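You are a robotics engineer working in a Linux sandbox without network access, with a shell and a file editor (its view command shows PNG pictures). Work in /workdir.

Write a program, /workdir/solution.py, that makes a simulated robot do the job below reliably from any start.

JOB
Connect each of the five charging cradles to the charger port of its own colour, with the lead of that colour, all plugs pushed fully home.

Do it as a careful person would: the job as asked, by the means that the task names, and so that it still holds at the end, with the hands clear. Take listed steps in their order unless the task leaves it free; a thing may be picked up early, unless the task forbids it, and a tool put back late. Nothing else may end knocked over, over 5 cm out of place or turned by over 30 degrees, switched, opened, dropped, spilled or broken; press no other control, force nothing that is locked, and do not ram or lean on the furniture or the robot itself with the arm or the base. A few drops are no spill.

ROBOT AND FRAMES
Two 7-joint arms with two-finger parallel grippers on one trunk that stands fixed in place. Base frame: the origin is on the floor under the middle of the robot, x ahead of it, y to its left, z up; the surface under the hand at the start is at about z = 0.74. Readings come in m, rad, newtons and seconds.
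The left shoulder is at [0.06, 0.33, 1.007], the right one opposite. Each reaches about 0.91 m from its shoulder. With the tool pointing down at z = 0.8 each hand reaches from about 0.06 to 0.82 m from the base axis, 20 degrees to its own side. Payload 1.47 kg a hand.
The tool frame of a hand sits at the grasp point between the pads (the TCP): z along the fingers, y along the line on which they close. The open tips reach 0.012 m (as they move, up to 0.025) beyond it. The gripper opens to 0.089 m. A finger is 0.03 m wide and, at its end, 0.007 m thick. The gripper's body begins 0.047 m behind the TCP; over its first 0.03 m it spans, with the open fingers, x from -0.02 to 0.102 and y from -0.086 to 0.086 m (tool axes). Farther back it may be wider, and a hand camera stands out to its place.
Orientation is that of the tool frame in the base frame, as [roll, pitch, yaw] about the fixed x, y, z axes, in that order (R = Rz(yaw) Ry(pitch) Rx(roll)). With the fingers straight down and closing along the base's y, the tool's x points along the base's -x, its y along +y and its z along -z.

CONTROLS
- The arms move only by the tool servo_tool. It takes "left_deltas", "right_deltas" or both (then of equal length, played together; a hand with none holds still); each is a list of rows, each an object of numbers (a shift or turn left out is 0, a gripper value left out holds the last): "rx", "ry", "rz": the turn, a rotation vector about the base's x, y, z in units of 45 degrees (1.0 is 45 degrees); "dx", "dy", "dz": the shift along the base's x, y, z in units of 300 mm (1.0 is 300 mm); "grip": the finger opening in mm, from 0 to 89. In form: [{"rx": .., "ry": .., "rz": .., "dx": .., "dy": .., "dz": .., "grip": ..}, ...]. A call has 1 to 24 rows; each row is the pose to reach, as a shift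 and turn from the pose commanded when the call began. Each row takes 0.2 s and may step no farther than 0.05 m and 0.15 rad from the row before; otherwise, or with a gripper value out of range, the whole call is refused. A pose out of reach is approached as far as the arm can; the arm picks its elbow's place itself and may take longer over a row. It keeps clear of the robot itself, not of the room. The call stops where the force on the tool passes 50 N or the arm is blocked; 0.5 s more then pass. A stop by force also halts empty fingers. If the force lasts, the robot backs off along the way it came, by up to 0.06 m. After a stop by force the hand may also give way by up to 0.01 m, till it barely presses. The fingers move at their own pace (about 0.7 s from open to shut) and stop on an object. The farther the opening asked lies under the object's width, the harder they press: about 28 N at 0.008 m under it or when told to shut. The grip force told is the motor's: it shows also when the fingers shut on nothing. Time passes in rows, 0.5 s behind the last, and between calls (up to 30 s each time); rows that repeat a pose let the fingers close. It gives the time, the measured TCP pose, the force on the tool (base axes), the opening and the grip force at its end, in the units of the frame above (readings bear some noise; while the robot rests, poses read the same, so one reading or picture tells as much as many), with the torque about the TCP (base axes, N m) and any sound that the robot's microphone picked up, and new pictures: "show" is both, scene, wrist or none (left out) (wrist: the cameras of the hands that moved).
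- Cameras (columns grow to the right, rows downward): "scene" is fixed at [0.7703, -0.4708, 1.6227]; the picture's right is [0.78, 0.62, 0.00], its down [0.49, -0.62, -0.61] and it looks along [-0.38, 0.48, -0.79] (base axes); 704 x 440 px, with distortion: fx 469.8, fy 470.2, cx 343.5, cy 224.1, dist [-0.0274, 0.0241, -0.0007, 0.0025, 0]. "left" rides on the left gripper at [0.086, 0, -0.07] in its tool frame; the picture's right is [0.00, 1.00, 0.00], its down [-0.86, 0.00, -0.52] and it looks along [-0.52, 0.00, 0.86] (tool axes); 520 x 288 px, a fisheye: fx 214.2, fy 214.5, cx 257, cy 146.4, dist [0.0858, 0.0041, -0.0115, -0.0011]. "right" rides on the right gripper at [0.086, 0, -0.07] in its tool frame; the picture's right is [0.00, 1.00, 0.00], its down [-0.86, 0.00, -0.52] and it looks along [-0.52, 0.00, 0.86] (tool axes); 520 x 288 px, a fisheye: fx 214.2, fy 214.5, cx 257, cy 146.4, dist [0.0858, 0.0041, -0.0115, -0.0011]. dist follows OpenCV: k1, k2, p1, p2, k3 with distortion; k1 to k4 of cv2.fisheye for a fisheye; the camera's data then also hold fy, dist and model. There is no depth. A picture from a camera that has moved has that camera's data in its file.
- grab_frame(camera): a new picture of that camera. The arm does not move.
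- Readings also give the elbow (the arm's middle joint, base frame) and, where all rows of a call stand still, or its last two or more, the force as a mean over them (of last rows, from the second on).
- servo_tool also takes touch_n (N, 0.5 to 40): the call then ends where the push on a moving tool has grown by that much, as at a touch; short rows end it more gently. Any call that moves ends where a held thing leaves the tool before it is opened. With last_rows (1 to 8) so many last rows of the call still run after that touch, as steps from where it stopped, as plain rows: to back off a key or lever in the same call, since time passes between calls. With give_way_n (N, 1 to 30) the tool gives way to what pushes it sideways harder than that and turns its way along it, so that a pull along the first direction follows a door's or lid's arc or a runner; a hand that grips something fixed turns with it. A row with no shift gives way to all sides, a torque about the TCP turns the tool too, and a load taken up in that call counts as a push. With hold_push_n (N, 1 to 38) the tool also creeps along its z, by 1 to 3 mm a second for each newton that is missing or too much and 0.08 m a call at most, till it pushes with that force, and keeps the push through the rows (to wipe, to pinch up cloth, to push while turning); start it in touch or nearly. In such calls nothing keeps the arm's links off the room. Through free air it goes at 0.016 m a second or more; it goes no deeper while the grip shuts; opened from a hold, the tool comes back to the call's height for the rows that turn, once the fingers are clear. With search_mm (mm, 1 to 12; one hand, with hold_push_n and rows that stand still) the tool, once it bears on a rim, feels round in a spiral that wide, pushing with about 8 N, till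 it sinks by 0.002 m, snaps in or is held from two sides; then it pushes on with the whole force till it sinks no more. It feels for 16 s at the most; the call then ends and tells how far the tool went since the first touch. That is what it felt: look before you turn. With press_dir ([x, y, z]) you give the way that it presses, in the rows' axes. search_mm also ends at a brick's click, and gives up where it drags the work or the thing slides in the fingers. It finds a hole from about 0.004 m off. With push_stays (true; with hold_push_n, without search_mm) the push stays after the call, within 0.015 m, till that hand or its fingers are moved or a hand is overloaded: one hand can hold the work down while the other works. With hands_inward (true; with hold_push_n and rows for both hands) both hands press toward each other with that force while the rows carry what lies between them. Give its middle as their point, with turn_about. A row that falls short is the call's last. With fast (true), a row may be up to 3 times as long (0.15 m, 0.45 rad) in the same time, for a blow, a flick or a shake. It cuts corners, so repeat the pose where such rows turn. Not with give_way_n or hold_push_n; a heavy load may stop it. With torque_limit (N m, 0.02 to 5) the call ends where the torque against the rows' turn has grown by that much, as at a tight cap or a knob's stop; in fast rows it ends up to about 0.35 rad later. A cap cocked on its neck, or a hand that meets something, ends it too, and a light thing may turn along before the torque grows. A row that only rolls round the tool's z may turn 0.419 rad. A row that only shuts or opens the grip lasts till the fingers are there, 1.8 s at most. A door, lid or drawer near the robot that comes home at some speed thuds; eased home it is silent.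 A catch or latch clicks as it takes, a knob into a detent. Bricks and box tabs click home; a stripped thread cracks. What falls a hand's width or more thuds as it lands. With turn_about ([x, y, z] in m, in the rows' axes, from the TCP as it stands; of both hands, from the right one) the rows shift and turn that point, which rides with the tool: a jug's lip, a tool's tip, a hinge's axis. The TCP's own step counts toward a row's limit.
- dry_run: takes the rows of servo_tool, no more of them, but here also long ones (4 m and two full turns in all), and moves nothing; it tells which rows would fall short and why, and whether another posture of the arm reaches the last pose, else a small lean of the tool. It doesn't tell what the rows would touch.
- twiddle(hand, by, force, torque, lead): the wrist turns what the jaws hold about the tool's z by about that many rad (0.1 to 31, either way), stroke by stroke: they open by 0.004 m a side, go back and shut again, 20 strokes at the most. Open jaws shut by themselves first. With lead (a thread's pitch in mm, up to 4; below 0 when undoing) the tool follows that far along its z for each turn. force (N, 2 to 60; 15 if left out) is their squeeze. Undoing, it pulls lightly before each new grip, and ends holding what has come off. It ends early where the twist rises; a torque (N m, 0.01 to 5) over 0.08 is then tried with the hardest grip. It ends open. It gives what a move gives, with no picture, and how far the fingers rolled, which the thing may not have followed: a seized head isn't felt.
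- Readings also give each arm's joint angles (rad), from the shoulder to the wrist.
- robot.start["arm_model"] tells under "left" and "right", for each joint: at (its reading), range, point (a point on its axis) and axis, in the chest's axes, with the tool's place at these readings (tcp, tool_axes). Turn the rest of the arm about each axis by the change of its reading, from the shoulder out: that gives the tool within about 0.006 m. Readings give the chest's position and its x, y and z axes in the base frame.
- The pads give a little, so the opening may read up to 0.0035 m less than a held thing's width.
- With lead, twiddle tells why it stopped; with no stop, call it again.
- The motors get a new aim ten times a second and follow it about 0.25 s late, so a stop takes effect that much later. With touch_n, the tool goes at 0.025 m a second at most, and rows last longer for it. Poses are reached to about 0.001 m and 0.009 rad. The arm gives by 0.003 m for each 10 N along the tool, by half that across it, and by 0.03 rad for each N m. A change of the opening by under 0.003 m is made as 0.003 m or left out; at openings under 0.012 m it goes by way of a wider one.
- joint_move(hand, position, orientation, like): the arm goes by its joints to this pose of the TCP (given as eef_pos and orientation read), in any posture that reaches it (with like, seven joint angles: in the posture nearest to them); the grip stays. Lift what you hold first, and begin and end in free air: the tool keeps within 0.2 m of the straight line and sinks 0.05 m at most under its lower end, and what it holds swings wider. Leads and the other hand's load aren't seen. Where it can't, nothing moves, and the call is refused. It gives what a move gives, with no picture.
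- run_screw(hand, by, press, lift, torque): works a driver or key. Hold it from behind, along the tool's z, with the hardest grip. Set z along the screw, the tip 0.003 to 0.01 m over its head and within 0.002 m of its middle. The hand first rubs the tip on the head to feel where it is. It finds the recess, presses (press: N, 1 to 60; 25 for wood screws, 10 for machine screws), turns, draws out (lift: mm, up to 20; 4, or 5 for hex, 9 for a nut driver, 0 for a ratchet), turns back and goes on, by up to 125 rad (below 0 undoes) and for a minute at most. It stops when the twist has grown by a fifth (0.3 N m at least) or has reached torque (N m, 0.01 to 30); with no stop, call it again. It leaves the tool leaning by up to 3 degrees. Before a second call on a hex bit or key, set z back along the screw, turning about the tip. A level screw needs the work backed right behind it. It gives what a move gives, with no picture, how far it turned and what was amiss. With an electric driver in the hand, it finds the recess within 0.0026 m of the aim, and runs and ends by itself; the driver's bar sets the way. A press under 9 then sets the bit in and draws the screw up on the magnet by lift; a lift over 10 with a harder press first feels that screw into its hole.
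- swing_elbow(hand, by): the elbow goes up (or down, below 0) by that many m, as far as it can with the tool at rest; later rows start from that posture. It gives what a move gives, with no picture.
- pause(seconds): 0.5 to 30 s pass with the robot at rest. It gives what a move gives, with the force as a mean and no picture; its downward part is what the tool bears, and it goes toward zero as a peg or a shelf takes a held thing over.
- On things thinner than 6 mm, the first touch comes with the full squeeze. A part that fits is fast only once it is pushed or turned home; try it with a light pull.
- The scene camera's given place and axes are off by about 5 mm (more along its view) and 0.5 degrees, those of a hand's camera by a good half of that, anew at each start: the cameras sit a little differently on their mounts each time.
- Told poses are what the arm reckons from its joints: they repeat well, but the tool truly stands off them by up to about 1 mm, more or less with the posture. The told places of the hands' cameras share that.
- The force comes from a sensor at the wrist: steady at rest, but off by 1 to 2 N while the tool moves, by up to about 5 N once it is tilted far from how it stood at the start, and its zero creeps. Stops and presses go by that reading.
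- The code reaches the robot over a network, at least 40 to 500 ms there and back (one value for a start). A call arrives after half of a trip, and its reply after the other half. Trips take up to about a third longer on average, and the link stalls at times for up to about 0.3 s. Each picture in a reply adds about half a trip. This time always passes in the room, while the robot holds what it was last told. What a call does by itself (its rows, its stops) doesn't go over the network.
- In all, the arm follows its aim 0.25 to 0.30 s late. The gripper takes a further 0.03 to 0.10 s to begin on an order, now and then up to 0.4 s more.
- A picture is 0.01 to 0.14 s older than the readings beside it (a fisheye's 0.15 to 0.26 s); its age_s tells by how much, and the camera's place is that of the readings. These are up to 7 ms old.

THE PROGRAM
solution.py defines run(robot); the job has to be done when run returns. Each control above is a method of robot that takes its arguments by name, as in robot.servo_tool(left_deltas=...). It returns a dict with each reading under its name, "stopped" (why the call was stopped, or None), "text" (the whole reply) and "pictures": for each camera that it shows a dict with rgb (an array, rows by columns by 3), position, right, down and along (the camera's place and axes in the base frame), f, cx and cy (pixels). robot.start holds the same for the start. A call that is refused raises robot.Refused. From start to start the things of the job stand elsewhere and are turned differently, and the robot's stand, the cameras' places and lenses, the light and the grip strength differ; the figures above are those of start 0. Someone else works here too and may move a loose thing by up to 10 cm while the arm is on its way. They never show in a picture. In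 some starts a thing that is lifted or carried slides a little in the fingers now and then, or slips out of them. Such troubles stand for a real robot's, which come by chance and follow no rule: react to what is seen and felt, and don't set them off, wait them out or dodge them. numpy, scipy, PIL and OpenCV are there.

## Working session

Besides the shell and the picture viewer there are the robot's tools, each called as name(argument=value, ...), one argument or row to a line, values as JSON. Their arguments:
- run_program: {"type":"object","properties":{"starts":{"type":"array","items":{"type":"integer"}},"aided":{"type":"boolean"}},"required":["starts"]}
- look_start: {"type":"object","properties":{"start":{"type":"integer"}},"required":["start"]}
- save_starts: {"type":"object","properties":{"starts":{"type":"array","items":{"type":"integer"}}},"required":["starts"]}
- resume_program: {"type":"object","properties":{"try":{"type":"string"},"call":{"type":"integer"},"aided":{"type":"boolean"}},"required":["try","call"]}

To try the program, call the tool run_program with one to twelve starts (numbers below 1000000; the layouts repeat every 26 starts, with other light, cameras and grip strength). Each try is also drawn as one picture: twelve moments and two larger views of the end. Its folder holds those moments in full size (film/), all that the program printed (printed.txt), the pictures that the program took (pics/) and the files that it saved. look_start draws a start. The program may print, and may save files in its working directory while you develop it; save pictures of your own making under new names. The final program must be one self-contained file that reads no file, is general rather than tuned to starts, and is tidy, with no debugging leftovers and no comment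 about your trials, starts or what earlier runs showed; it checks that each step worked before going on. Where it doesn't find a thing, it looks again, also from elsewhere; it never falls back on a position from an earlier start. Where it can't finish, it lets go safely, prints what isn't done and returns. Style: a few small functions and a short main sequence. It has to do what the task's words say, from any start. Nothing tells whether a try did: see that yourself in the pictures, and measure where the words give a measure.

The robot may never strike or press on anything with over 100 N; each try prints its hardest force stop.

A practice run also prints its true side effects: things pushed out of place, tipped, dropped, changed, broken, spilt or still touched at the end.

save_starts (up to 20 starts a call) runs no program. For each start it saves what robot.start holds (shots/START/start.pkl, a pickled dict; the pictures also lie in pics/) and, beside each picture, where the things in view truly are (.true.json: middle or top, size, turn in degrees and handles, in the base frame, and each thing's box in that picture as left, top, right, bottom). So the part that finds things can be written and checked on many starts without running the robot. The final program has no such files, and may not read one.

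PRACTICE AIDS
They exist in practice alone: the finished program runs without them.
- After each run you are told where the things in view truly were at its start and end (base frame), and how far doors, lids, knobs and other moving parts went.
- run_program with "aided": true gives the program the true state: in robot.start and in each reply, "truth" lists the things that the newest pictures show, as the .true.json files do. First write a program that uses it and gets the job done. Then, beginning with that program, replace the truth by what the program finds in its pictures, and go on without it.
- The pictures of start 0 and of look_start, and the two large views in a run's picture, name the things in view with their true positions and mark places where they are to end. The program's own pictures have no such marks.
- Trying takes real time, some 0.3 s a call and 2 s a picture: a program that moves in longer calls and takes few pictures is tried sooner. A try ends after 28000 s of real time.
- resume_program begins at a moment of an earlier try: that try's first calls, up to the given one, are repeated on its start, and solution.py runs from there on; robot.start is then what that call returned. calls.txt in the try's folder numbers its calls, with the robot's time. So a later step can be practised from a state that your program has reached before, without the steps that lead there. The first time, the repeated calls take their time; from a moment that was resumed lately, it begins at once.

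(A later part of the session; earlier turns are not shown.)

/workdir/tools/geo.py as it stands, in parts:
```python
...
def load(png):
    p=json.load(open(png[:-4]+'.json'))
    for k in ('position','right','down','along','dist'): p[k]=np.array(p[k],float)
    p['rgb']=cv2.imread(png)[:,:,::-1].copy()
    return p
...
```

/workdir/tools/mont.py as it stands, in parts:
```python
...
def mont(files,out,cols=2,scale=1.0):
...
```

View /workdir/v/a.png

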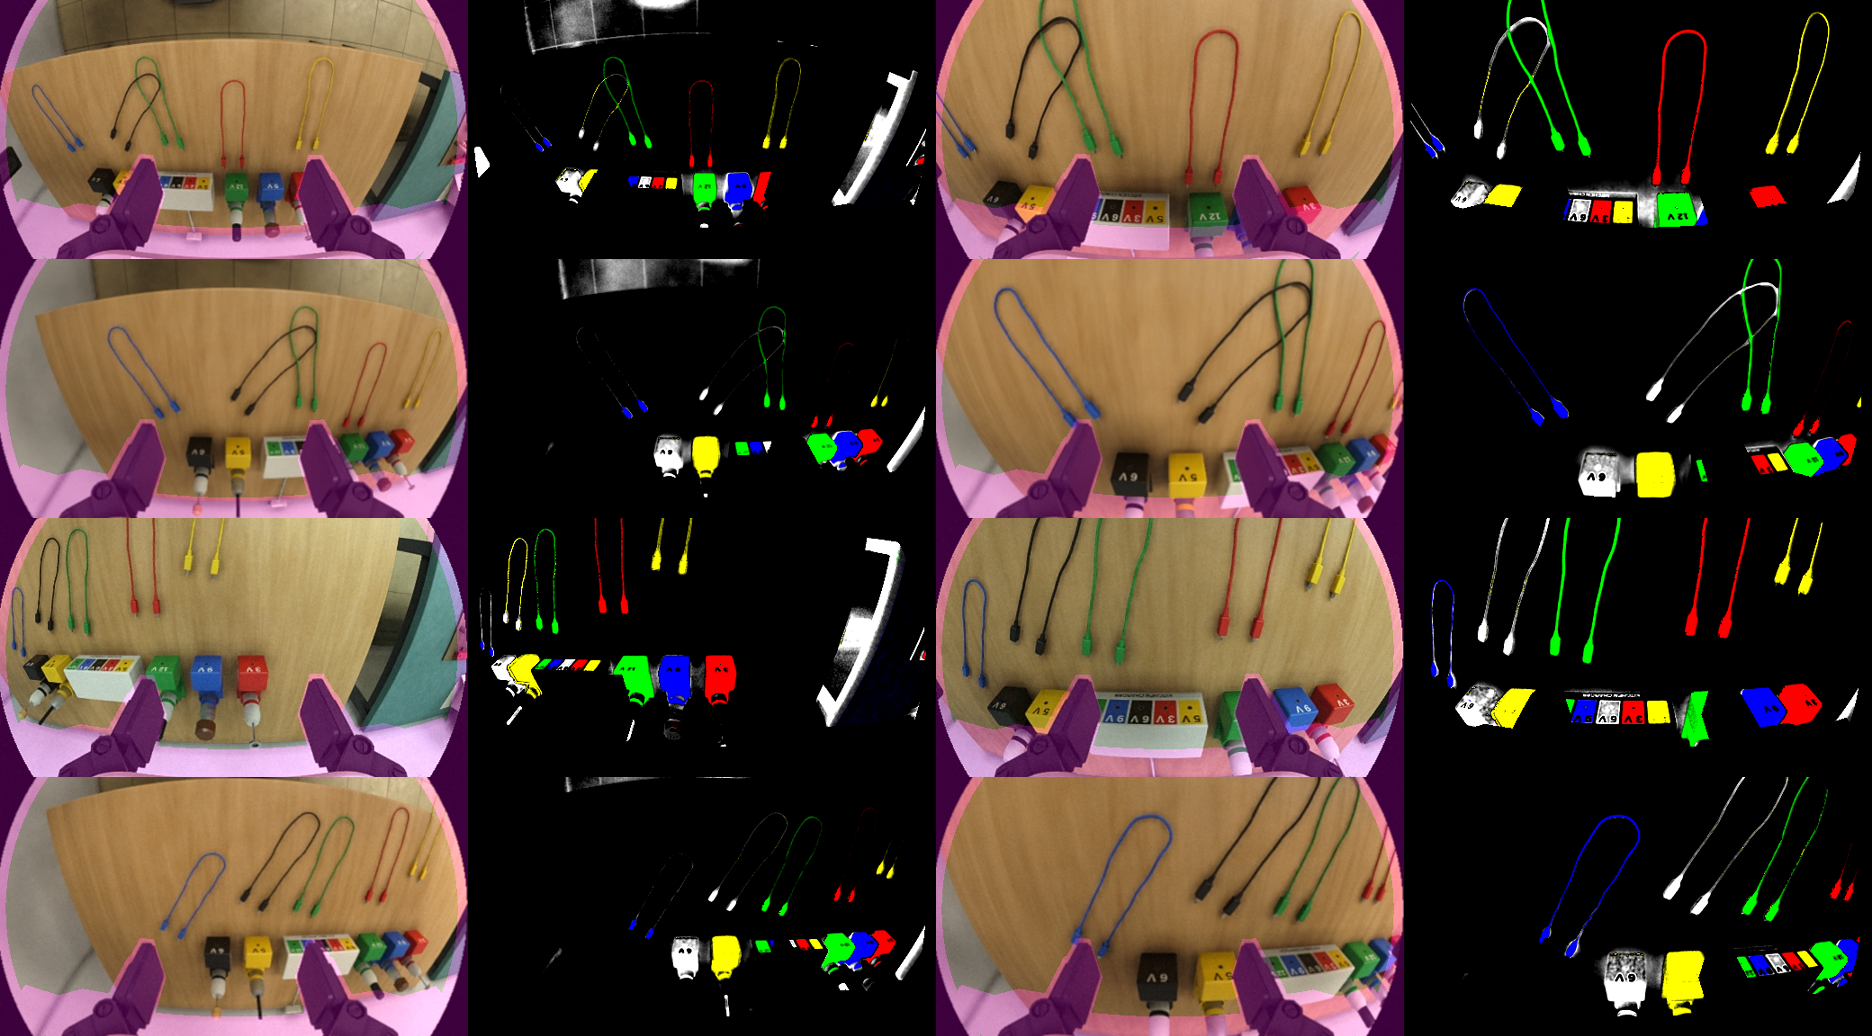

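```bash
cd /workdir; ls; ls tools runs v | head -120; cat main.py
```

```text
main.py
pics
runs
shots
solution.py
start0
tools
v
runs:
003_start0
004_start0
005_start0
006_start0
007_start0
007_start1
007_start2
007_start3
007_start4
007_start5
007_start6
007_start7
007_start8

tools:
__pycache__
colstat.py
fing.py
geo.py
lib.py
mont.py
mounts.pkl
t1.py
t2.py
t3.py
vis0.py

v:
a.png
b.png
c.png
"""Connects each charging cradle to the charger port of its colour with the lead of that colour.

Lengths are in metres, angles in radians, forces in newtons.  A plug's place is the middle of the
front face of its body, and its yaw is the way its barrel points.
"""
import itertools
from collections import namedtuple

import cv2
import numpy as np
from scipy.optimize import least_squares
from scipy.spatial.transform import Rotation

TABLE = 0.74
UP = np.array([0.0, 0.0, 1.0])
COLOURS = ("red", "green", "blue", "yellow", "black")
CHROMA = np.array([[1.05, 0.3], [-1.15, -0.3], [-0.8, 1.1], [-0.05, -1.1]])  # log R/G, log B/G over the table's

PLUG_WIDTH, BODY, BARREL, RELIEF, CORD = 0.012, 0.024, 0.010, 0.012, 0.42
PLUG_Z, SOCKET_Z = TABLE + PLUG_WIDTH / 2, TABLE + 0.036
FINGER_TIP, FINGER_HALF = 0.025, 0.015
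PROTRUSION = 0.003  # of a held plug's body beyond the fingers
OPENING = 0.024
HOVER = 0.05
TILTS = np.radians([0, 6, 12, 17])
ARM_STIFFNESS = 2300.0

Plug = namedtuple("Plug", "place yaw quality")
Grasp = namedtuple("Grasp", "arm place yaw tilt width")


# ---------------------------------------------------------------- geometry

def heading(yaw):
    return np.array([np.cos(yaw), np.sin(yaw), 0.0])


def about_z(yaw):
    return Rotation.from_euler("z", yaw).as_matrix()


def wrap(angle):
    return (angle + np.pi) % (2 * np.pi) - np.pi


def tool_rotation(yaw, tilt):
    """Fingers down and leaning by tilt towards yaw, with the camera behind them."""
    return Rotation.from_euler("yz", [-tilt, yaw]).as_matrix() @ np.diag([-1.0, 1.0, -1.0])


def tool_place(plug_place, yaw, tilt, lift=0.0012):
    """Where the TCP stands to hold a plug, its fingertips lift above the plug's underside."""
    ahead = PROTRUSION + FINGER_HALF * np.cos(tilt) + FINGER_TIP * np.sin(tilt)
    above = lift + FINGER_TIP * np.cos(tilt) + FINGER_HALF * np.sin(tilt) - PLUG_WIDTH / 2
    return plug_place - ahead * heading(yaw) + above * UP


def grid(x, y, z):
    return np.stack(np.broadcast_arrays(x, y, z), -1)


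def box(xs, ys, zs):
    return np.array(list(itertools.product(xs, ys, zs)))


def cone(x0, r0, x1, r1):
    angles = np.arange(8) * np.pi / 4
    return np.vstack([grid(x, r * np.cos(angles), r * np.sin(angles)) for x, r in ((x0, r0), (x1, r1))])


PLUG_PARTS = (box((-BODY, 0), (-0.006, 0.006), (-0.006, 0.006)),
              cone(-BODY, 0.004, -BODY - RELIEF, 0.0027),
              cone(-BODY - RELIEF, 0.0019, -BODY - RELIEF - 0.008, 0.0019))


def plug_parts(place, yaw):
    turn = about_z(yaw)
    return [place + part @ turn.T for part in PLUG_PARTS]


def finger_parts(width):
    """The outline of both fingertips as convex parts, in the tool frame."""
    tip, half = (0.0209, width / 2) if width < 0.05 else (0.0088, width / 2 - 0.0006)
    layers = ((0.014, 0, 0.0013, -0.0007), (0.0163, 0.0013, 0.0067, 0), (0.0085, 0.0013, 0.0135, 0.009))
    return [box((-x, x), (side * (half + inner), side * (half + outer)), (tip - short, -0.03))
            for side in (1, -1) for x, inner, outer, short in layers]


# ---------------------------------------------------------------- pictures

class Lens:
    """A fisheye: where points of its own frame show, and the ray of each pixel."""

    def __init__(self, picture):
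        self.focal, self.centre = np.array([picture["f"], picture["fy"]]), np.array([picture["cx"], picture["cy"]])
        self.bend = [*picture["dist"][::-1], 1]
        rows, columns = picture["rgb"].shape[:2]
        flat = (np.stack(np.meshgrid(np.arange(columns), np.arange(rows)), -1) - self.centre) / self.focal
        radius = np.linalg.norm(flat, axis=2, keepdims=True) + 1e-9
        angles = np.linspace(0, 1.25, 500)
        angle = np.interp(radius, angles * np.polyval(self.bend, angles ** 2), angles)
        self.rays = np.concatenate([flat / radius * np.sin(angle), np.cos(angle)], 2)
        self.lit = angle[..., 0] < 1.08

    def project(self, points):
        radius = np.linalg.norm(points[..., :2], axis=-1, keepdims=True) + 1e-12
        angle = np.arctan2(radius, points[..., 2:])
        bent = angle * np.polyval(self.bend, np.minimum(angle, 1.25) ** 2)
        return self.centre + self.focal * points[..., :2] * bent / radius

    def depth_inside(self, parts, rays):
        """By how many pixels each ray lies within the outline of these convex parts."""
        depths = []
        for part in parts:
            hull = part[cv2.convexHull(np.float32(1000 * part[:, :2] / part[:, 2:]), returnPoints=False)[:, 0]]
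            normals = np.cross(hull, np.roll(hull, -1, 0))
            depths.append((rays @ (normals / np.linalg.norm(normals, axis=1, keepdims=True)).T).min(-1))
        return np.max(depths, 0) * self.focal[0]


def soft(depth, blur):
    return 0.5 + 0.5 * np.tanh(depth / blur)


def colour_maps(rgb, wood):
    """For each lead colour, how much of it (0 to 1) each pixel shows, judged against the table."""
    def chroma_of(image):
        log = np.log((image + 4) / (wood + 4))
        return log[..., [0, 2]] - log[..., 1:2]

    chroma, lengths = chroma_of(rgb), np.linalg.norm(CHROMA, axis=1)
    share = chroma @ CHROMA.T / lengths ** 2
    aligned = share * lengths > 0.85 * np.linalg.norm(chroma, axis=2, keepdims=True)
    maps = np.clip((share - [0.2, 0.2, 0.5, 0.25]) / [0.45, 0.45, 0.25, 0.45], 0, 1) * aligned
    greyness = 2 - np.linalg.norm(chroma_of(cv2.GaussianBlur(rgb, (0, 0), 0.8)) - [-0.18, 0.35], axis=2) / 0.28
    black = np.clip((0.58 - rgb.max(2) / wood.max()) / 0.22, 0, 1) * np.clip(greyness, 0, 1)
    return dict(zip(COLOURS, np.float32([*np.moveaxis(maps, 2, 0), black])))


class View:
    """A hand camera's picture, placed in the base frame."""

    def __init__(self, arm, rgb):
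        self.lens, self.rgb = arm.lens, np.float32(rgb)
        self.position = arm.position + arm.rotation @ arm.camera_place
        self.axes = arm.camera_axes @ arm.rotation.T
        self.clear = np.float32(self.lens.lit & ~arm.finger_mask())
        table = grid(np.arange(0.36, 0.66, 0.003)[:, None], np.arange(-0.55, 0.55, 0.003), TABLE)
        wood = np.median(self.sample(self.rgb, table)[self.sample(self.clear, table) > 0.99], axis=0)
        self.colours = {name: found * self.clear for name, found in colour_maps(self.rgb, wood).items()}

    def local(self, points):
        return (points - self.position) @ self.axes.T

    def project(self, points):
        return self.lens.project(self.local(points))

    def sample(self, image, points):
        return cv2.remap(image, np.float32(self.project(points)), None, cv2.INTER_LINEAR)

    def depth_inside(self, parts, rays):
        return self.lens.depth_inside([self.local(part) for part in parts], rays)

    def pixel_size(self, point):
        return np.linalg.norm(point - self.position) / self.lens.focal[0]

    def window(self, point, radius):
        """A mask of the pixels round a point."""
        towards = self.local(point)
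        distance = np.linalg.norm(towards)
        return (self.lens.rays @ towards > distance * np.cos(radius / distance)) & (self.clear > 0)


# ---------------------------------------------------------------- arms

class Arm:
    def __init__(self, robot, name):
        self.robot, self.name, self.side = robot, name, 1 if name == "left" else -1
        self.shoulder = np.array([0.06, 0.33 * self.side, 1.007])
        self.yaw = 0.0
        self.read(robot.start)
        picture = robot.start["pictures"][name]
        self.lens = Lens(picture)
        self.camera_place = (picture["position"] - self.position) @ self.rotation
        self.camera_axes = np.array([picture[axis] for axis in ("right", "down", "along")]) @ self.rotation
        self.sockets = {}

    def read(self, reply):
        self.position = np.array(reply[f"{self.name}_eef_pos"])
        self.rotation = Rotation.from_euler("xyz", reply[f"{self.name}_orientation"]).as_matrix()
        self.force, self.width = np.array(reply[f"{self.name}_force"]), reply[f"{self.name}_width"]
        self.yaw += wrap(np.arctan2(-self.rotation[0, 1], self.rotation[1, 1]) - self.yaw)
        self.tilt = np.arcsin(-self.rotation[2, 0])
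        self.stopped, self.snapped = bool(reply["stopped"]), "snap" in reply["text"]

    def servo(self, steps, grip=None, **options):
        """Plays (shift, turn) steps, each counted from the pose now commanded."""
        rows = [dict(zip(("dx", "dy", "dz", "rx", "ry", "rz"), map(float, [*shift / 0.3, *turn / (np.pi / 4)])))
                for shift, turn in steps]
        if grip is not None:
            rows[0]["grip"] = float(1000 * grip)
        self.read(self.robot.servo_tool(**{f"{self.name}_deltas": rows}, **options))

    def shift(self, by, pace=0.02, rest=0, **options):
        count = int(np.clip(np.ceil(np.linalg.norm(by) / pace), 1, 24 - rest))
        self.servo([(by * min(i + 1, count) / count, np.zeros(3)) for i in range(count + rest)], **options)

    def grip(self, width):
        self.shift(np.zeros(3), grip=width)

    def go(self, place, yaw=None, tilt=None, pace=0.04, rest=0, **options):
        """Goes straight to a pose and tells whether it got there."""
        goal = np.array([*place, self.yaw if yaw is None else yaw, self.tilt if tilt is None else tilt])
        for _ in range(8):
            now = np.array([*self.position, self.yaw, self.tilt])
            way = goal - now
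            count = int(max(np.linalg.norm(way[:3]) / pace, np.linalg.norm(way[3:]) / min(0.13, 5 * pace))) + 1
            poses = [now + way * min(i + 1, count) / count for i in range(min(count, 18) + rest * (count <= 18))]
            self.servo([(pose[:3] - now[:3], Rotation.from_matrix(tool_rotation(*pose[3:]) @ self.rotation.T).as_rotvec())
                        for pose in poses], **options)
            if self.stopped or count <= 18:
                break
        return not self.stopped and np.linalg.norm(self.position - place) < 0.005 and abs(self.yaw - goal[3]) < 0.06

    def settle_at(self, place, yaw, tilt):
        for _ in range(3):
            self.go(place, yaw, tilt, pace=0.01, rest=2)
            if self.stopped or np.abs(self.position - place).max() < 0.0005:
                break

    def photograph(self):
        self.read(self.robot.pause(seconds=0.6))
        return self.robot.grab_frame(camera=self.name)["pictures"][self.name]["rgb"]

    def look(self):
        return View(self, self.photograph())

    def finger_mask(self):
        half = self.width / 2
        tip = np.interp(self.width, [0.03, 0.06, 0.089], [0.0235, 0.019, 0.011])
        parts = [part for side in (1, -1) for part in (
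            box((-0.017, 0.0175), (side * (half - 0.0007), side * (half + 0.008)), (tip, -0.03)),
            box((-0.01, 0.01), (side * half, side * (half + 0.015)), (tip - 0.008, -0.03)),
            np.vstack([box((-0.02, 0.02), (side * half, side * (half + 0.022)), (tip - 0.04,)),
                       box((-0.02, 0.02), (side * half, side * (half + 0.06)), (tip - 0.06,))]),
            box((-0.04, 0.03), (0, side * 0.09), (-0.04, -0.05)))]
        return self.lens.depth_inside([(part - self.camera_place) @ self.camera_axes.T for part in parts], self.lens.rays) > 0

    def calibrate(self, shots):
        """Corrects the camera's mount till the fingers show where they are; shots are (width, brightness)."""
        def outline(change, width, rays):
            axes = Rotation.from_rotvec(change[3:] / 100).as_matrix() @ self.camera_axes
            place = self.camera_place + change[:3] / 1000
            return self.lens.depth_inside([(part - place) @ axes.T for part in finger_parts(width)], rays)

        def misfit(change, blur):
            errors = [soft(outline(change, width, rays), blur) - dark for width, rays, dark in samples]
            return np.concatenate([*errors, change[:3] * 0.25, change[3:] * 4])

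        samples, change = [], np.zeros(6)
        for width, brightness in shots:
            depth = outline(change, width, self.lens.rays)
            tips = np.arange(len(depth))[:, None] < np.nonzero(depth > 0)[0].min() + 42
            finger = np.median(brightness[tips & (depth > 5)])
            behind = np.maximum(cv2.dilate(cv2.blur(brightness, (3, 3)), np.ones((5, 5))), 2.2 * finger)
            dark = np.clip(1.6 * (behind - brightness) / (behind - finger) - 0.3, 0, 1)
            near = tips & (abs(depth) < 12)
            samples.append((width, self.lens.rays[near], dark[near]))
        for blur in (4, 2, 0.8):
            change = least_squares(misfit, change, args=(blur,), loss="cauchy", f_scale=0.3, max_nfev=15).x
        self.camera_place = self.camera_place + change[:3] / 1000
        self.camera_axes = Rotation.from_rotvec(change[3:] / 100).as_matrix() @ self.camera_axes

    def wrist_yaw(self, place, yaw):
        """The same yaw, counted the way round that the wrist can turn."""
        way = place - self.shoulder
        first = np.arctan2(way[1], way[0]) - self.side * np.radians(30)
        return first + self.side * ((self.side * (yaw - first)) % (2 * np.pi))

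    def reaches(self, place, yaw, tilt):
        along = tool_rotation(yaw, tilt)[:, 2]
        wrist = place - 0.247 * along - self.shoulder
        stretch = np.hypot(wrist @ along, np.linalg.norm(np.cross(wrist, along)) - 0.076)
        return 0.2 < stretch < 0.615 and abs(self.wrist_yaw(place, yaw) - yaw) < 0.01 and abs(yaw) < 3.3


# ---------------------------------------------------------------- finding the sockets

def face_template(half_width, low, high, zs, framed):
    ys = abs(np.arange(-20, 21) * 0.002)
    inside = (ys < half_width) & (zs > low) & (zs < high)
    around = (ys < half_width + 0.006) & (zs > low - 0.008) & (zs < high + 0.006 * framed) & ~inside
    return np.float32(inside / inside.sum() - around / around.sum())


def find_faces(views):
    """Rough places of the coloured cradle fronts and port labels: {(colour, kind): (score, point)}."""
    ys, zs = np.arange(-0.65, 0.65, 0.002), np.arange(-0.007, 0.075, 0.002)[:, None]
    templates = {"cradle": face_template(0.029, 0, 0.062, zs, False), "port": face_template(0.016, 0.019, 0.066, zs, True)}
    best = {}
    for x in np.arange(0.5, 0.85, 0.004):
        plane = grid(x, ys, TABLE + zs)
        pixels = [np.float32(view.project(plane)) for view in views]
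        weights = [cv2.remap(view.clear, at, None, cv2.INTER_LINEAR) / (0.01 + (ys - view.position[1]) ** 2) ** 2
                   for view, at in zip(views, pixels)]
        for colour in COLOURS:
            shown = sum(cv2.remap(view.colours[colour], at, None, cv2.INTER_LINEAR) * weight
                        for view, at, weight in zip(views, pixels, weights)) / (sum(weights) + 1e-6)
            for kind, template in templates.items():
                scores = cv2.matchTemplate(np.float32(shown), template, cv2.TM_CCORR)[0]
                if scores.max() > best.get((colour, kind), (0.3,))[0]:
                    best[colour, kind] = scores.max(), np.array([x, ys[scores.argmax() + 20], SOCKET_Z])
    return {socket: point for socket, (_, point) in best.items()}


def find_hole(view, colour, guess):
    """The middle of a socket's hole near the guess, or None."""
    offsets = np.arange(-80, 81) * 0.0002
    face = view.sample(view.rgb.max(2), guess + grid(0, offsets, offsets[:, None]))
    radius = np.hypot(offsets[45:-45], offsets[45:-45, None])
    template = (radius > 0.003) & (radius < 0.0039) if colour == "black" else radius > 0.0032
    template = cv2.GaussianBlur(np.float32(template), (0, 0), 0.6 * view.pixel_size(guess) / 0.0002)
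    _, score, _, (column, row) = cv2.minMaxLoc(cv2.matchTemplate(face, template, cv2.TM_CCOEFF_NORMED))
    ray = guess + [0, offsets[column + 35], offsets[row + 35]] - view.position
    log("hole", colour, round(score, 2))
    return view.position + ray * (SOCKET_Z - view.position[2]) / ray[2] if score > 0.4 else None


def onto_line(sockets):
    """The sockets moved onto the straight line that they form, and the yaw that points into them."""
    points = np.array(list(sockets.values()))
    line = least_squares(lambda k: np.polyval(k, points[:, 1]) - points[:, 0], [0, np.median(points[:, 0])],
                         loss="soft_l1", f_scale=0.001).x
    return {name: np.array([np.polyval(line, y), y, z]) for name, (_, y, z) in sockets.items()}, -np.arctan(line[0])


# ---------------------------------------------------------------- finding the plugs

def fit_plug(view, colour, middle):
    """The plug that best explains the colour round a point of the table."""
    window = view.window(middle, 0.04)
    rays, shown = view.lens.rays[window], view.colours[colour][window]
    seen = 1 - np.max([view.colours[other][window] for other in COLOURS if other not in (colour, "black")], 0)

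    def place_of(state):
        return middle + [state[0] / 1000, state[1] / 1000, 0] + 0.013 * heading(state[2] / 10)

    def depth(state):
        return view.depth_inside(plug_parts(place_of(state), state[2] / 10), rays)

    def misfit(state, blur):
        return (soft(depth(state), blur) - shown) * seen

    starts = [np.array([0, 0, 10 * yaw]) for yaw in np.arange(-np.pi, np.pi, np.pi / 12)]
    costs = np.array([np.sum(misfit(state, 1.5) ** 2) for state in starts])
    dips = [i for i in np.argsort(costs) if costs[i] <= min(costs[i - 1], costs[(i + 1) % len(costs)])]
    fits = [least_squares(misfit, starts[i], args=(1.0,), max_nfev=15, ftol=1e-4) for i in dips[:3]]
    state = min(fits, key=lambda fit: fit.cost).x
    inside = depth(state)
    body, rim = inside > 0, (inside < -1) & (inside > -1 - 0.003 / view.pixel_size(middle))
    area = 0.6 * BODY * PLUG_WIDTH / view.pixel_size(middle) ** 2
    quality = shown[body].sum() / max(seen[body].sum(), area) - shown[rim].sum() / max(rim.sum(), 1)
    return Plug(place_of(state), wrap(state[2] / 10), quality)


def find_plugs(view, colour, xs, ys):
    """Plugs of a colour that lie on the table within these bounds, the surest first."""
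    plane = grid(np.arange(*xs, 0.001)[:, None], np.arange(*ys, 0.001), PLUG_Z)
    shown = view.sample(view.colours[colour], plane)
    blobs = cv2.GaussianBlur(shown, (0, 0), 4.5) - 0.6 * cv2.GaussianBlur(shown, (0, 0), 14)
    peaks = np.argwhere((blobs == cv2.dilate(blobs, np.ones((17, 17)))) & (blobs > 0.33))
    peaks = sorted(map(tuple, peaks), key=lambda at: -blobs[at])[:5]
    plugs = [fit_plug(view, colour, plane[at]) for at in peaks]
    return sorted((plug for plug in plugs if plug.quality > 0.5), key=lambda plug: -plug.quality)


def log(*words):
    pass
```

```bash
cd /workdir; cat solution.py; for f in tools/geo.py tools/mont.py tools/lib.py tools/colstat.py tools/t3.py; do echo "#### $f"; cat $f; done
```

```text
import sys; sys.path.insert(0,'/workdir/tools')
from lib import *
import pickle
def run(robot):
    b=B(robot); out=[]
    def both(x,y,z,tilt,grip):
        D={}
        for h,s in (('left',1),('right',-1)):
            p0,R0=b.pose(h); D[h]=(np.array([x,s*y,z])-p0,Rot.from_matrix(ori(0,np.radians(tilt))@R0.T).as_rotvec())
        n=int(max(max(np.ceil(np.linalg.norm(d)/0.045),np.ceil(np.linalg.norm(w)/0.14)) for d,w in D.values()))
        kw={h+'_deltas':[dict(zip(('dx','dy','dz','rx','ry','rz','grip'),map(float,np.r_[d*min(i,n)/n/0.3,w*min(i,n)/n/(np.pi/4),grip]))) for i in range(1,n+6)] for h,(d,w) in D.items()}
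        b.r=robot.servo_tool(**kw,show='wrist'); out.append(b.r)
    both(0.5,0.14,0.88,35,89)
    both(0.5,0.31,0.88,35,24)
    both(0.53,0.31,0.90,0,24)
    both(0.53,0.14,0.90,0,89)
    pickle.dump(out,open('survey.pkl','wb'))
#### tools/geo.py
import numpy as np, cv2, json, pickle
def load(png):
    p=json.load(open(png[:-4]+'.json'))
    for k in ('position','right','down','along','dist'): p[k]=np.array(p[k],float)
    p['rgb']=cv2.imread(png)[:,:,::-1].copy()
    return p
def axes(p): return np.array([p['right'],p['down'],p['along']])
def project(p,X):
    X=np.asarray(X,float); c=(X-p['position'])@axes(p).T
    k=p['dist']
    if p['model']=='fisheye':
        r=np.hypot(c[...,0],c[...,1])+1e-12; t=np.arctan2(r,c[...,2]); t2=t*t
        d=t*(1+t2*(k[0]+t2*(k[1]+t2*(k[2]+t2*k[3]))))/r
        x,y=c[...,0]*d,c[...,1]*d
    else:
        a,b=c[...,0]/c[...,2],c[...,1]/c[...,2]; r2=a*a+b*b; g=1+r2*(k[0]+r2*(k[1]+r2*k[4]))
        x=a*g+2*k[2]*a*b+k[3]*(r2+2*a*a); y=b*g+k[2]*(r2+2*b*b)+2*k[3]*a*b
    return np.stack([p['f']*x+p['cx'],p['fy']*y+p['cy']],-1)
def ray(p,uv):
    uv=np.asarray(uv,float); x=(uv[...,0]-p['cx'])/p['f']; y=(uv[...,1]-p['cy'])/p['fy']; k=p['dist']
    d=np.hypot(x,y)+1e-12; t=d.copy()
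    for _ in range(12):
        t2=t*t; t=d/(1+t2*(k[0]+t2*(k[1]+t2*(k[2]+t2*k[3]))))
    c=np.stack([np.sin(t)*x/d,np.sin(t)*y/d,np.cos(t)],-1)
    return c@axes(p)
def tri(obs):
    A=np.zeros((3,3));b=np.zeros(3)
    for p,uv in obs:
        d=ray(p,uv);M=np.eye(3)-np.outer(d,d);A+=M;b+=M@p['position']
    return np.linalg.solve(A,b)
def onplane(p,uv,axis,val):
    d=ray(p,uv); return p['position']+d*((val-p['position'][axis])/d[...,axis])[...,None]
def warp(p,G):
    uv=project(p,G).astype(np.float32)
    return cv2.remap(p['rgb'],uv[...,0],uv[...,1],cv2.INTER_CUBIC)
#### tools/mont.py
import sys,cv2,numpy as np
def mont(files,out,cols=2,scale=1.0):
    ims=[cv2.imread(f) if isinstance(f,str) else f for f in files]
    ims=[cv2.resize(i,None,fx=scale,fy=scale,interpolation=cv2.INTER_CUBIC) for i in ims]
    h=max(i.shape[0] for i in ims); w=max(i.shape[1] for i in ims)
    rows=(len(ims)+cols-1)//cols
    M=np.zeros((rows*h,cols*w,3),np.uint8)
    for k,i in enumerate(ims):
        M[k//cols*h:k//cols*h+i.shape[0],k%cols*w:k%cols*w+i.shape[1]]=i
    cv2.imwrite(out,M)
if __name__=='__main__':
    mont(sys.argv[4:],sys.argv[1],int(sys.argv[2]),float(sys.argv[3]))
#### tools/lib.py
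import numpy as np, time
from scipy.spatial.transform import Rotation as Rot
DOWN=np.diag([-1.,1,-1])
def ori(yaw=0,tilt=0): return Rot.from_euler('z',yaw).as_matrix()@Rot.from_euler('y',-tilt).as_matrix()@DOWN
class B:
    def __init__(s,robot): s.robot=robot; s.r=robot.start; s.truth=robot.start.get('truth')
    def pose(s,h):
        r=s.r; return np.array(r[h+'_eef_pos']),Rot.from_euler('xyz',r[h+'_orientation']).as_matrix()
    def log(s,h,tag,r,t):
        s.r=r; s.truth=r.get('truth',s.truth)
        extra=[l for l in r['text'].split('\n') if not l.startswith(('clock','left_','right_','chest','left joints','right joints'))]
        print(tag,h,'->',r[h+'_eef_pos'],r[h+'_orientation'],'F',r[h+'_force'],'T',r[h+'_ft_torque'],'w',r[h+'_width'],r[h+'_gripper_force'],r['stopped'],r['clock'],'wall %.1f'%(time.time()-t),extra)
        return r
    def rel(s,h,d=(0,0,0),w=(0,0,0),grip=None,step=0.045,hold=0,**kw):
        d=np.array(d,float);w=np.array(w,float)
        n=int(max(1,np.ceil(np.linalg.norm(d)/step),np.ceil(np.linalg.norm(w)/0.14)))
        rows=[]
        for i in range(1,n+1):
            a=d*i/n/0.3;b=w*i/n/(np.pi/4)
            row=dict(dx=a[0],dy=a[1],dz=a[2],rx=b[0],ry=b[1],rz=b[2])
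            if grip is not None: row['grip']=grip
            rows.append({k:float(v) for k,v in row.items()})
        rows+=[rows[-1]]*hold
        t=time.time()
        return s.log(h,'REL %s %s'%(np.round(d,4),{k:v for k,v in kw.items() if k!='show'}),s.robot.servo_tool(**{h+'_deltas':rows},**kw),t)
    def move(s,h,p,R=DOWN,**kw):
        p0,R0=s.pose(h); print('   goal',np.round(p,4))
        return s.rel(h,np.array(p)-p0,Rot.from_matrix(R@R0.T).as_rotvec(),**kw)
    def pause(s,h,t=0.5):
        t0=time.time(); return s.log(h,'PAUSE',s.robot.pause(seconds=t),t0)
    def look(s,c):
        r=s.robot.grab_frame(camera=c); s.truth=r.get('truth',s.truth); return r['pictures'][c]
    def plugs(s,c): return [(np.array(t['centre']),t['yaw']+90,t['tilt']) for t in s.truth if t['name']==c+' plug']
#### tools/colstat.py
import sys; sys.path.insert(0,'tools')
from geo import *
import collections
S=collections.defaultdict(list); W=[]
def truth(s):
    th={}
    for c in ('scene','left','right'):
        for t in json.load(open(f'shots/{s}/pics/000_{c}.true.json'))['things']: th[(t['name'],tuple(t['centre']))]=t
    return [t for t in th.values() if 'plug' in t['name']]
def pics(s):
    st=pickle.load(open(f'shots/{s}/start.pkl','rb'))
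    o=[st['pictures'][h] for h in ('left','right')]
    if s<9: o+=[r['pictures'][h] for r in pickle.load(open(f'runs/007_start{s}/survey.pkl','rb')) for h in ('left','right')]
    return o
if __name__=='__main__':
  for s in range(26):
    for p in pics(s):
        im=cv2.GaussianBlur(p['rgb'].astype(np.float32),(0,0),0.7)
        G=np.stack(np.broadcast_arrays(np.arange(0.38,0.6,0.004)[:,None],np.arange(-0.4,0.45,0.004)[None],0.74),-1)
        uv=project(p,G).reshape(-1,2); ok=(uv[:,0]>40)&(uv[:,0]<480)&(uv[:,1]>0)&(uv[:,1]<155)
        px=im[uv[ok,1].astype(int),uv[ok,0].astype(int)]; wood=np.median(px,0); W.append(wood)
        f=lambda c:(np.log((c[...,0]+4)/(wood[0]+4))-np.log((c[...,1]+4)/(wood[1]+4)),np.log((c[...,2]+4)/(wood[2]+4))-np.log((c[...,1]+4)/(wood[1]+4)),np.log((c.max(-1)+4)/(wood.max()+4)))
        S['wood']+=list(np.array(f(px[::40])).T)
        for t in truth(s):
            X=np.array(t['centre'])+[0,0,0.003]; u=project(p,X)
            if 60<u[0]<460 and 3<u[1]<155 and np.linalg.norm(X-p['position'])<0.36: S[t['name']].append(f(im[int(round(u[1])),int(round(u[0]))]))
  print(np.percentile(W,[0,50,100],axis=0))
  for k,v in S.items(): print(k,len(v)); print(np.round(np.percentile(v,[1,5,50,95,99] if k!='wood' else [5,8,50,92,95],axis=0).T,2))
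  im=np.full((900,1000,3),255,np.uint8); col=dict(wood=(150,150,150),red=(0,0,255),green=(0,200,0),blue=(255,0,0),yellow=(0,200,220),black=(0,0,0))
  for k,v in S.items():
    for a,b,l in v: cv2.circle(im,(int(500+a*250),int(450-b*250)),2,col[k.split()[0]],-1)
  cv2.imwrite('v/a.png',im)
#### tools/t3.py
import sys; sys.path.insert(0,'tools'); sys.path.insert(0,'.')
from main import *
import pickle,time
from t1 import ROW,OFF
from colstat import truth
from mont import mont
np.set_printoptions(suppress=True,linewidth=200)
class Fake: pass
M=pickle.load(open('tools/mounts.pkl','rb')); E=[]; o=[]
for s in range(9):
    S=pickle.load(open(f'runs/007_start{s}/survey.pkl','rb')); rb=Fake(); rb.start=pickle.load(open(f'shots/{s}/start.pkl','rb'))
    V=[];W=[]
    for h in ('left','right'):
        a=Arm(rb,h); t=time.time(); p0,A0=a.camera_place.copy(),a.camera_axes.copy()
        a.calibrate([(S[ks[0]][h+'_width'],np.float32(np.max([S[k]['pictures'][h]['rgb'].max(2) for k in ks],0))) for ks in ((0,3),(1,2))])
        X=np.array([-0.03,0,0.02]); m=M[s,h]
        e=(a.camera_axes@(X-a.camera_place)-Rotation.from_rotvec(m[3:]/100).as_matrix()@A0@(X-p0-m[:3]/1000))@A0*1000
        for r in S[:2]: a.read(r); V.append(View(a,r['pictures'][h]['rgb']))
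        a.read(rb.start); W.append(View(a,rb.start['pictures'][h]['rgb']))
        a.read(S[3]); W.append(View(a,S[3]['pictures'][h]['rgb']))
        print(s,h,np.round(e,1),round(time.time()-t,1),end=' ')
    B=find_faces(V); B,yaw=onto_line(B)
    print('yaw %.1f'%np.degrees(yaw),' '.join(f"{1000*(B[k][0]-ROW[s][0]):+.0f},{1000*(B[k][1]-ROW[s][1]-OFF[k]):+.0f}" for k in OFF))
    T=truth(s)
    for i,v in enumerate(W):
      out=[]
      for c in COLOURS:
        for p in find_plugs(v,c,(0.36,ROW[s][0]-0.012),(v.position[1]-0.3,v.position[1]+0.3)):
            cen=p.place-0.013*heading(p.yaw); t=min((t for t in T if t['name']==c+' plug'),key=lambda t:np.linalg.norm(cen-t['centre']))
            y=np.radians(t['yaw']+90); e=(cen-t['centre'])@about_z(y)*1000; dy=np.degrees(wrap(p.yaw-y)); E.append((i%2,e[0],e[1],dy,p.quality))
            if abs(e).max()>3 or abs(dy)>8: out.append(f"{c} {np.round(e[:2])} {dy:.0f} q{p.quality:.2f} {np.round(cen[:2],2)}")
      if out: print('     ',i,out)
    if s in (2,6):
        for v in W:
            m=np.stack([v.colours[c] for c in COLOURS],-1)@np.array([[0,0,255],[0,255,0],[255,0,0],[0,255,255],[255,255,255.]]); o+=[(v.rgb[:,:,::-1]*(v.clear[...,None])+(1-v.clear[...,None])*np.minimum(255,v.rgb[:,:,::-1]+[60,0,60])).astype(np.uint8),np.clip(m,0,255).astype(np.uint8)]
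E=np.array(E)
for i in (0,1): e=E[(E[:,0]==i)&(abs(E[:,1:3]).max(1)<6)&(abs(E[:,3])<20)]; print(len(e),e.mean(0).round(2),e.std(0).round(2),e[:,4].min())
mont(o,'v/a.png',4,0.9)
```

View /workdir/start0/pics/000_scene.png

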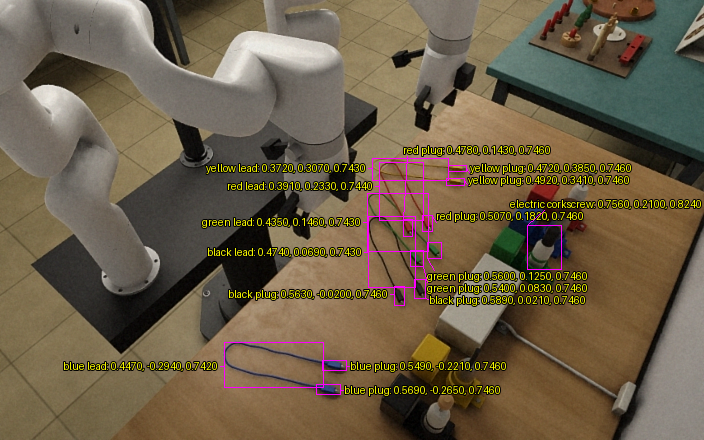

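```bash
cd /workdir; cat tools/t1.py | head -30; python -c "
import json
d=json.load(open('shots/0/pics/000_scene.true.json'))
print(d.keys())
for t in d['things']: print(t)
"; ls runs/006_start0 runs/006_start0/pics | head -80; python - <<'E'
import sys; sys.path.insert(0,'tools')
from mont import mont
mont([f'shots/{s}/pics/000_{h}.png' for s in (0,1,3,12) for h in ('left','right')],'v/a.png',2,1.5)
E
```

```text
import sys; sys.path.insert(0,'tools')
from vis0 import *
import pickle,time
from mont import mont
ROW={0:(.663,.05),1:(.613,0),2:(.713,.05),3:(.663,.05),4:(.613,-.05),5:(.663,.05),6:(.663,.1),7:(.713,-.1),8:(.713,0)}
OFF={('black','cradle'):-.255,('yellow','cradle'):-.16,('green','cradle'):.16,('blue','cradle'):.255,('red','cradle'):.35,('green','port'):-.072,('blue','port'):-.036,('black','port'):0,('red','port'):.036,('yellow','port'):.072}
def told(p): return View(p,p['position'],np.array([p['right'],p['down'],p['along']]))
if __name__=='__main__':
  o=[]
  for s in range(9):
    S=pickle.load(open(f'runs/007_start{s}/survey.pkl','rb'))
    V=[told(r['pictures'][h]) for r in S[:2] for h in ('left','right')]
    t=time.time(); B=rough_sockets(V)
    print(s,round(time.time()-t,1),' '.join(f"{k[0][:3]}{k[1][0]} {B[k][0]:.2f} {1000*(B[k][1]-ROW[s][0]):+.0f} {1000*(B[k][2]-ROW[s][1]-OFF[k]):+.0f} |" for k in OFF))
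    if s in (0,6,7):
        for v in V[:2]:
            m=np.stack([v.colours[c] for c in COLOURS],-1)@np.array([[0,0,255],[0,255,0],[255,0,0],[0,255,255],[255,255,255.]]); o+=[v.rgb[:,:,::-1].astype(np.uint8),np.clip(m,0,255).astype(np.uint8)]
  mont(o,'v/a.png',4,0.9)
dict_keys(['time_s', 'things'])
{'name': 'red lead', 'centre': [0.391, 0.233, 0.744], 'corners': [[0.332, 0.299, 0.745], [0.313, 0.268, 0.742], [0.461, 0.155, 0.747], [0.49, 0.194, 0.746]], 'top_z': 0.747, 'box': [379, 162, 423, 220]}
{'name': 'red plug', 'centre': [0.507, 0.182, 0.746], 'size': [0.012, 0.012, 0.046], 'yaw': -125.0, 'tilt': 90, 'foot_top_z': [0.74, 0.752], 'box': [422, 215, 432, 231]}
{'name': 'red plug', 'centre': [0.478, 0.143, 0.746], 'size': [0.012, 0.012, 0.046], 'yaw': -124.0, 'tilt': 88, 'foot_top_z': [0.74, 0.753], 'box': [403, 219, 412, 236]}
{'name': 'blue lead', 'centre': [0.447, -0.294, 0.742], 'corners': [[0.53, -0.23, 0.746], [0.36, -0.313, 0.742], [0.378, -0.345, 0.742], [0.55, -0.273, 0.746]], 'top_z': 0.746, 'box': [224, 342, 323, 387]}
{'name': 'blue plug', 'centre': [0.549, -0.221, 0.746], 'size': [0.012, 0.012, 0.046], 'yaw': -65.0, 'tilt': 90, 'foot_top_z': [0.74, 0.752], 'box': [322, 360, 346, 370]}
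{'name': 'blue plug', 'centre': [0.569, -0.265, 0.746], 'size': [0.012, 0.012, 0.046], 'yaw': -65.0, 'tilt': 90, 'foot_top_z': [0.74, 0.752], 'box': [316, 384, 340, 394]}
{'name': 'green lead', 'centre': [0.435, 0.146, 0.743], 'corners': [[0.363, 0.193, 0.742], [0.351, 0.162, 0.742], [0.521, 0.09, 0.746], [0.541, 0.132, 0.746]], 'top_z': 0.746, 'box': [367, 193, 428, 251]}
{'name': 'green plug', 'centre': [0.56, 0.125, 0.746], 'size': [0.012, 0.012, 0.046], 'yaw': -109.0, 'tilt': 90, 'foot_top_z': [0.74, 0.752], 'box': [427, 242, 441, 258]}
{'name': 'green plug', 'centre': [0.54, 0.083, 0.746], 'size': [0.012, 0.012, 0.046], 'yaw': -112.0, 'tilt': 90, 'foot_top_z': [0.74, 0.752], 'box': [410, 250, 423, 266]}
{'name': 'yellow lead', 'centre': [0.372, 0.307, 0.743], 'corners': [[0.454, 0.375, 0.746], [0.29, 0.286, 0.743], [0.302, 0.253, 0.746], [0.473, 0.332, 0.746]], 'top_z': 0.746, 'box': [372, 158, 448, 180]}
{'name': 'yellow plug', 'centre': [0.472, 0.385, 0.746], 'size': [0.012, 0.012, 0.046], 'yaw': -62.0, 'tilt': 90, 'foot_top_z': [0.74, 0.752], 'box': [448, 165, 466, 171]}
{'name': 'yellow plug', 'centre': [0.492, 0.341, 0.746], 'size': [0.012, 0.012, 0.046], 'yaw': -65.0, 'tilt': 90, 'foot_top_z': [0.74, 0.752], 'box': [446, 178, 464, 185]}
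{'name': 'black lead', 'centre': [0.474, 0.069, 0.743], 'corners': [[0.417, 0.133, 0.745], [0.397, 0.103, 0.745], [0.546, -0.009, 0.746], [0.571, 0.032, 0.746]], 'top_z': 0.746, 'box': [368, 216, 415, 287]}
{'name': 'black plug', 'centre': [0.589, 0.021, 0.746], 'size': [0.012, 0.012, 0.046], 'yaw': -122.0, 'tilt': 90, 'foot_top_z': [0.74, 0.752], 'box': [414, 279, 425, 298]}
{'name': 'black plug', 'centre': [0.563, -0.02, 0.746], 'size': [0.012, 0.012, 0.046], 'yaw': -123.0, 'tilt': 90, 'foot_top_z': [0.74, 0.752], 'box': [394, 286, 404, 305]}
{'name': 'electric corkscrew', 'centre': [0.756, 0.21, 0.824], 'size': [0.034, 0.034, 0.145], 'yaw': -90.0, 'tilt': 0, 'foot_top_z': [0.752, 0.897], 'box': [527, 225, 561, 269]}
runs/006_start0:
calls.txt
film
film.png
pics
printed.txt
solution.py

runs/006_start0/pics:
000_left.json
000_left.png
000_right.json
000_right.png
000_scene.json
000_scene.png
```

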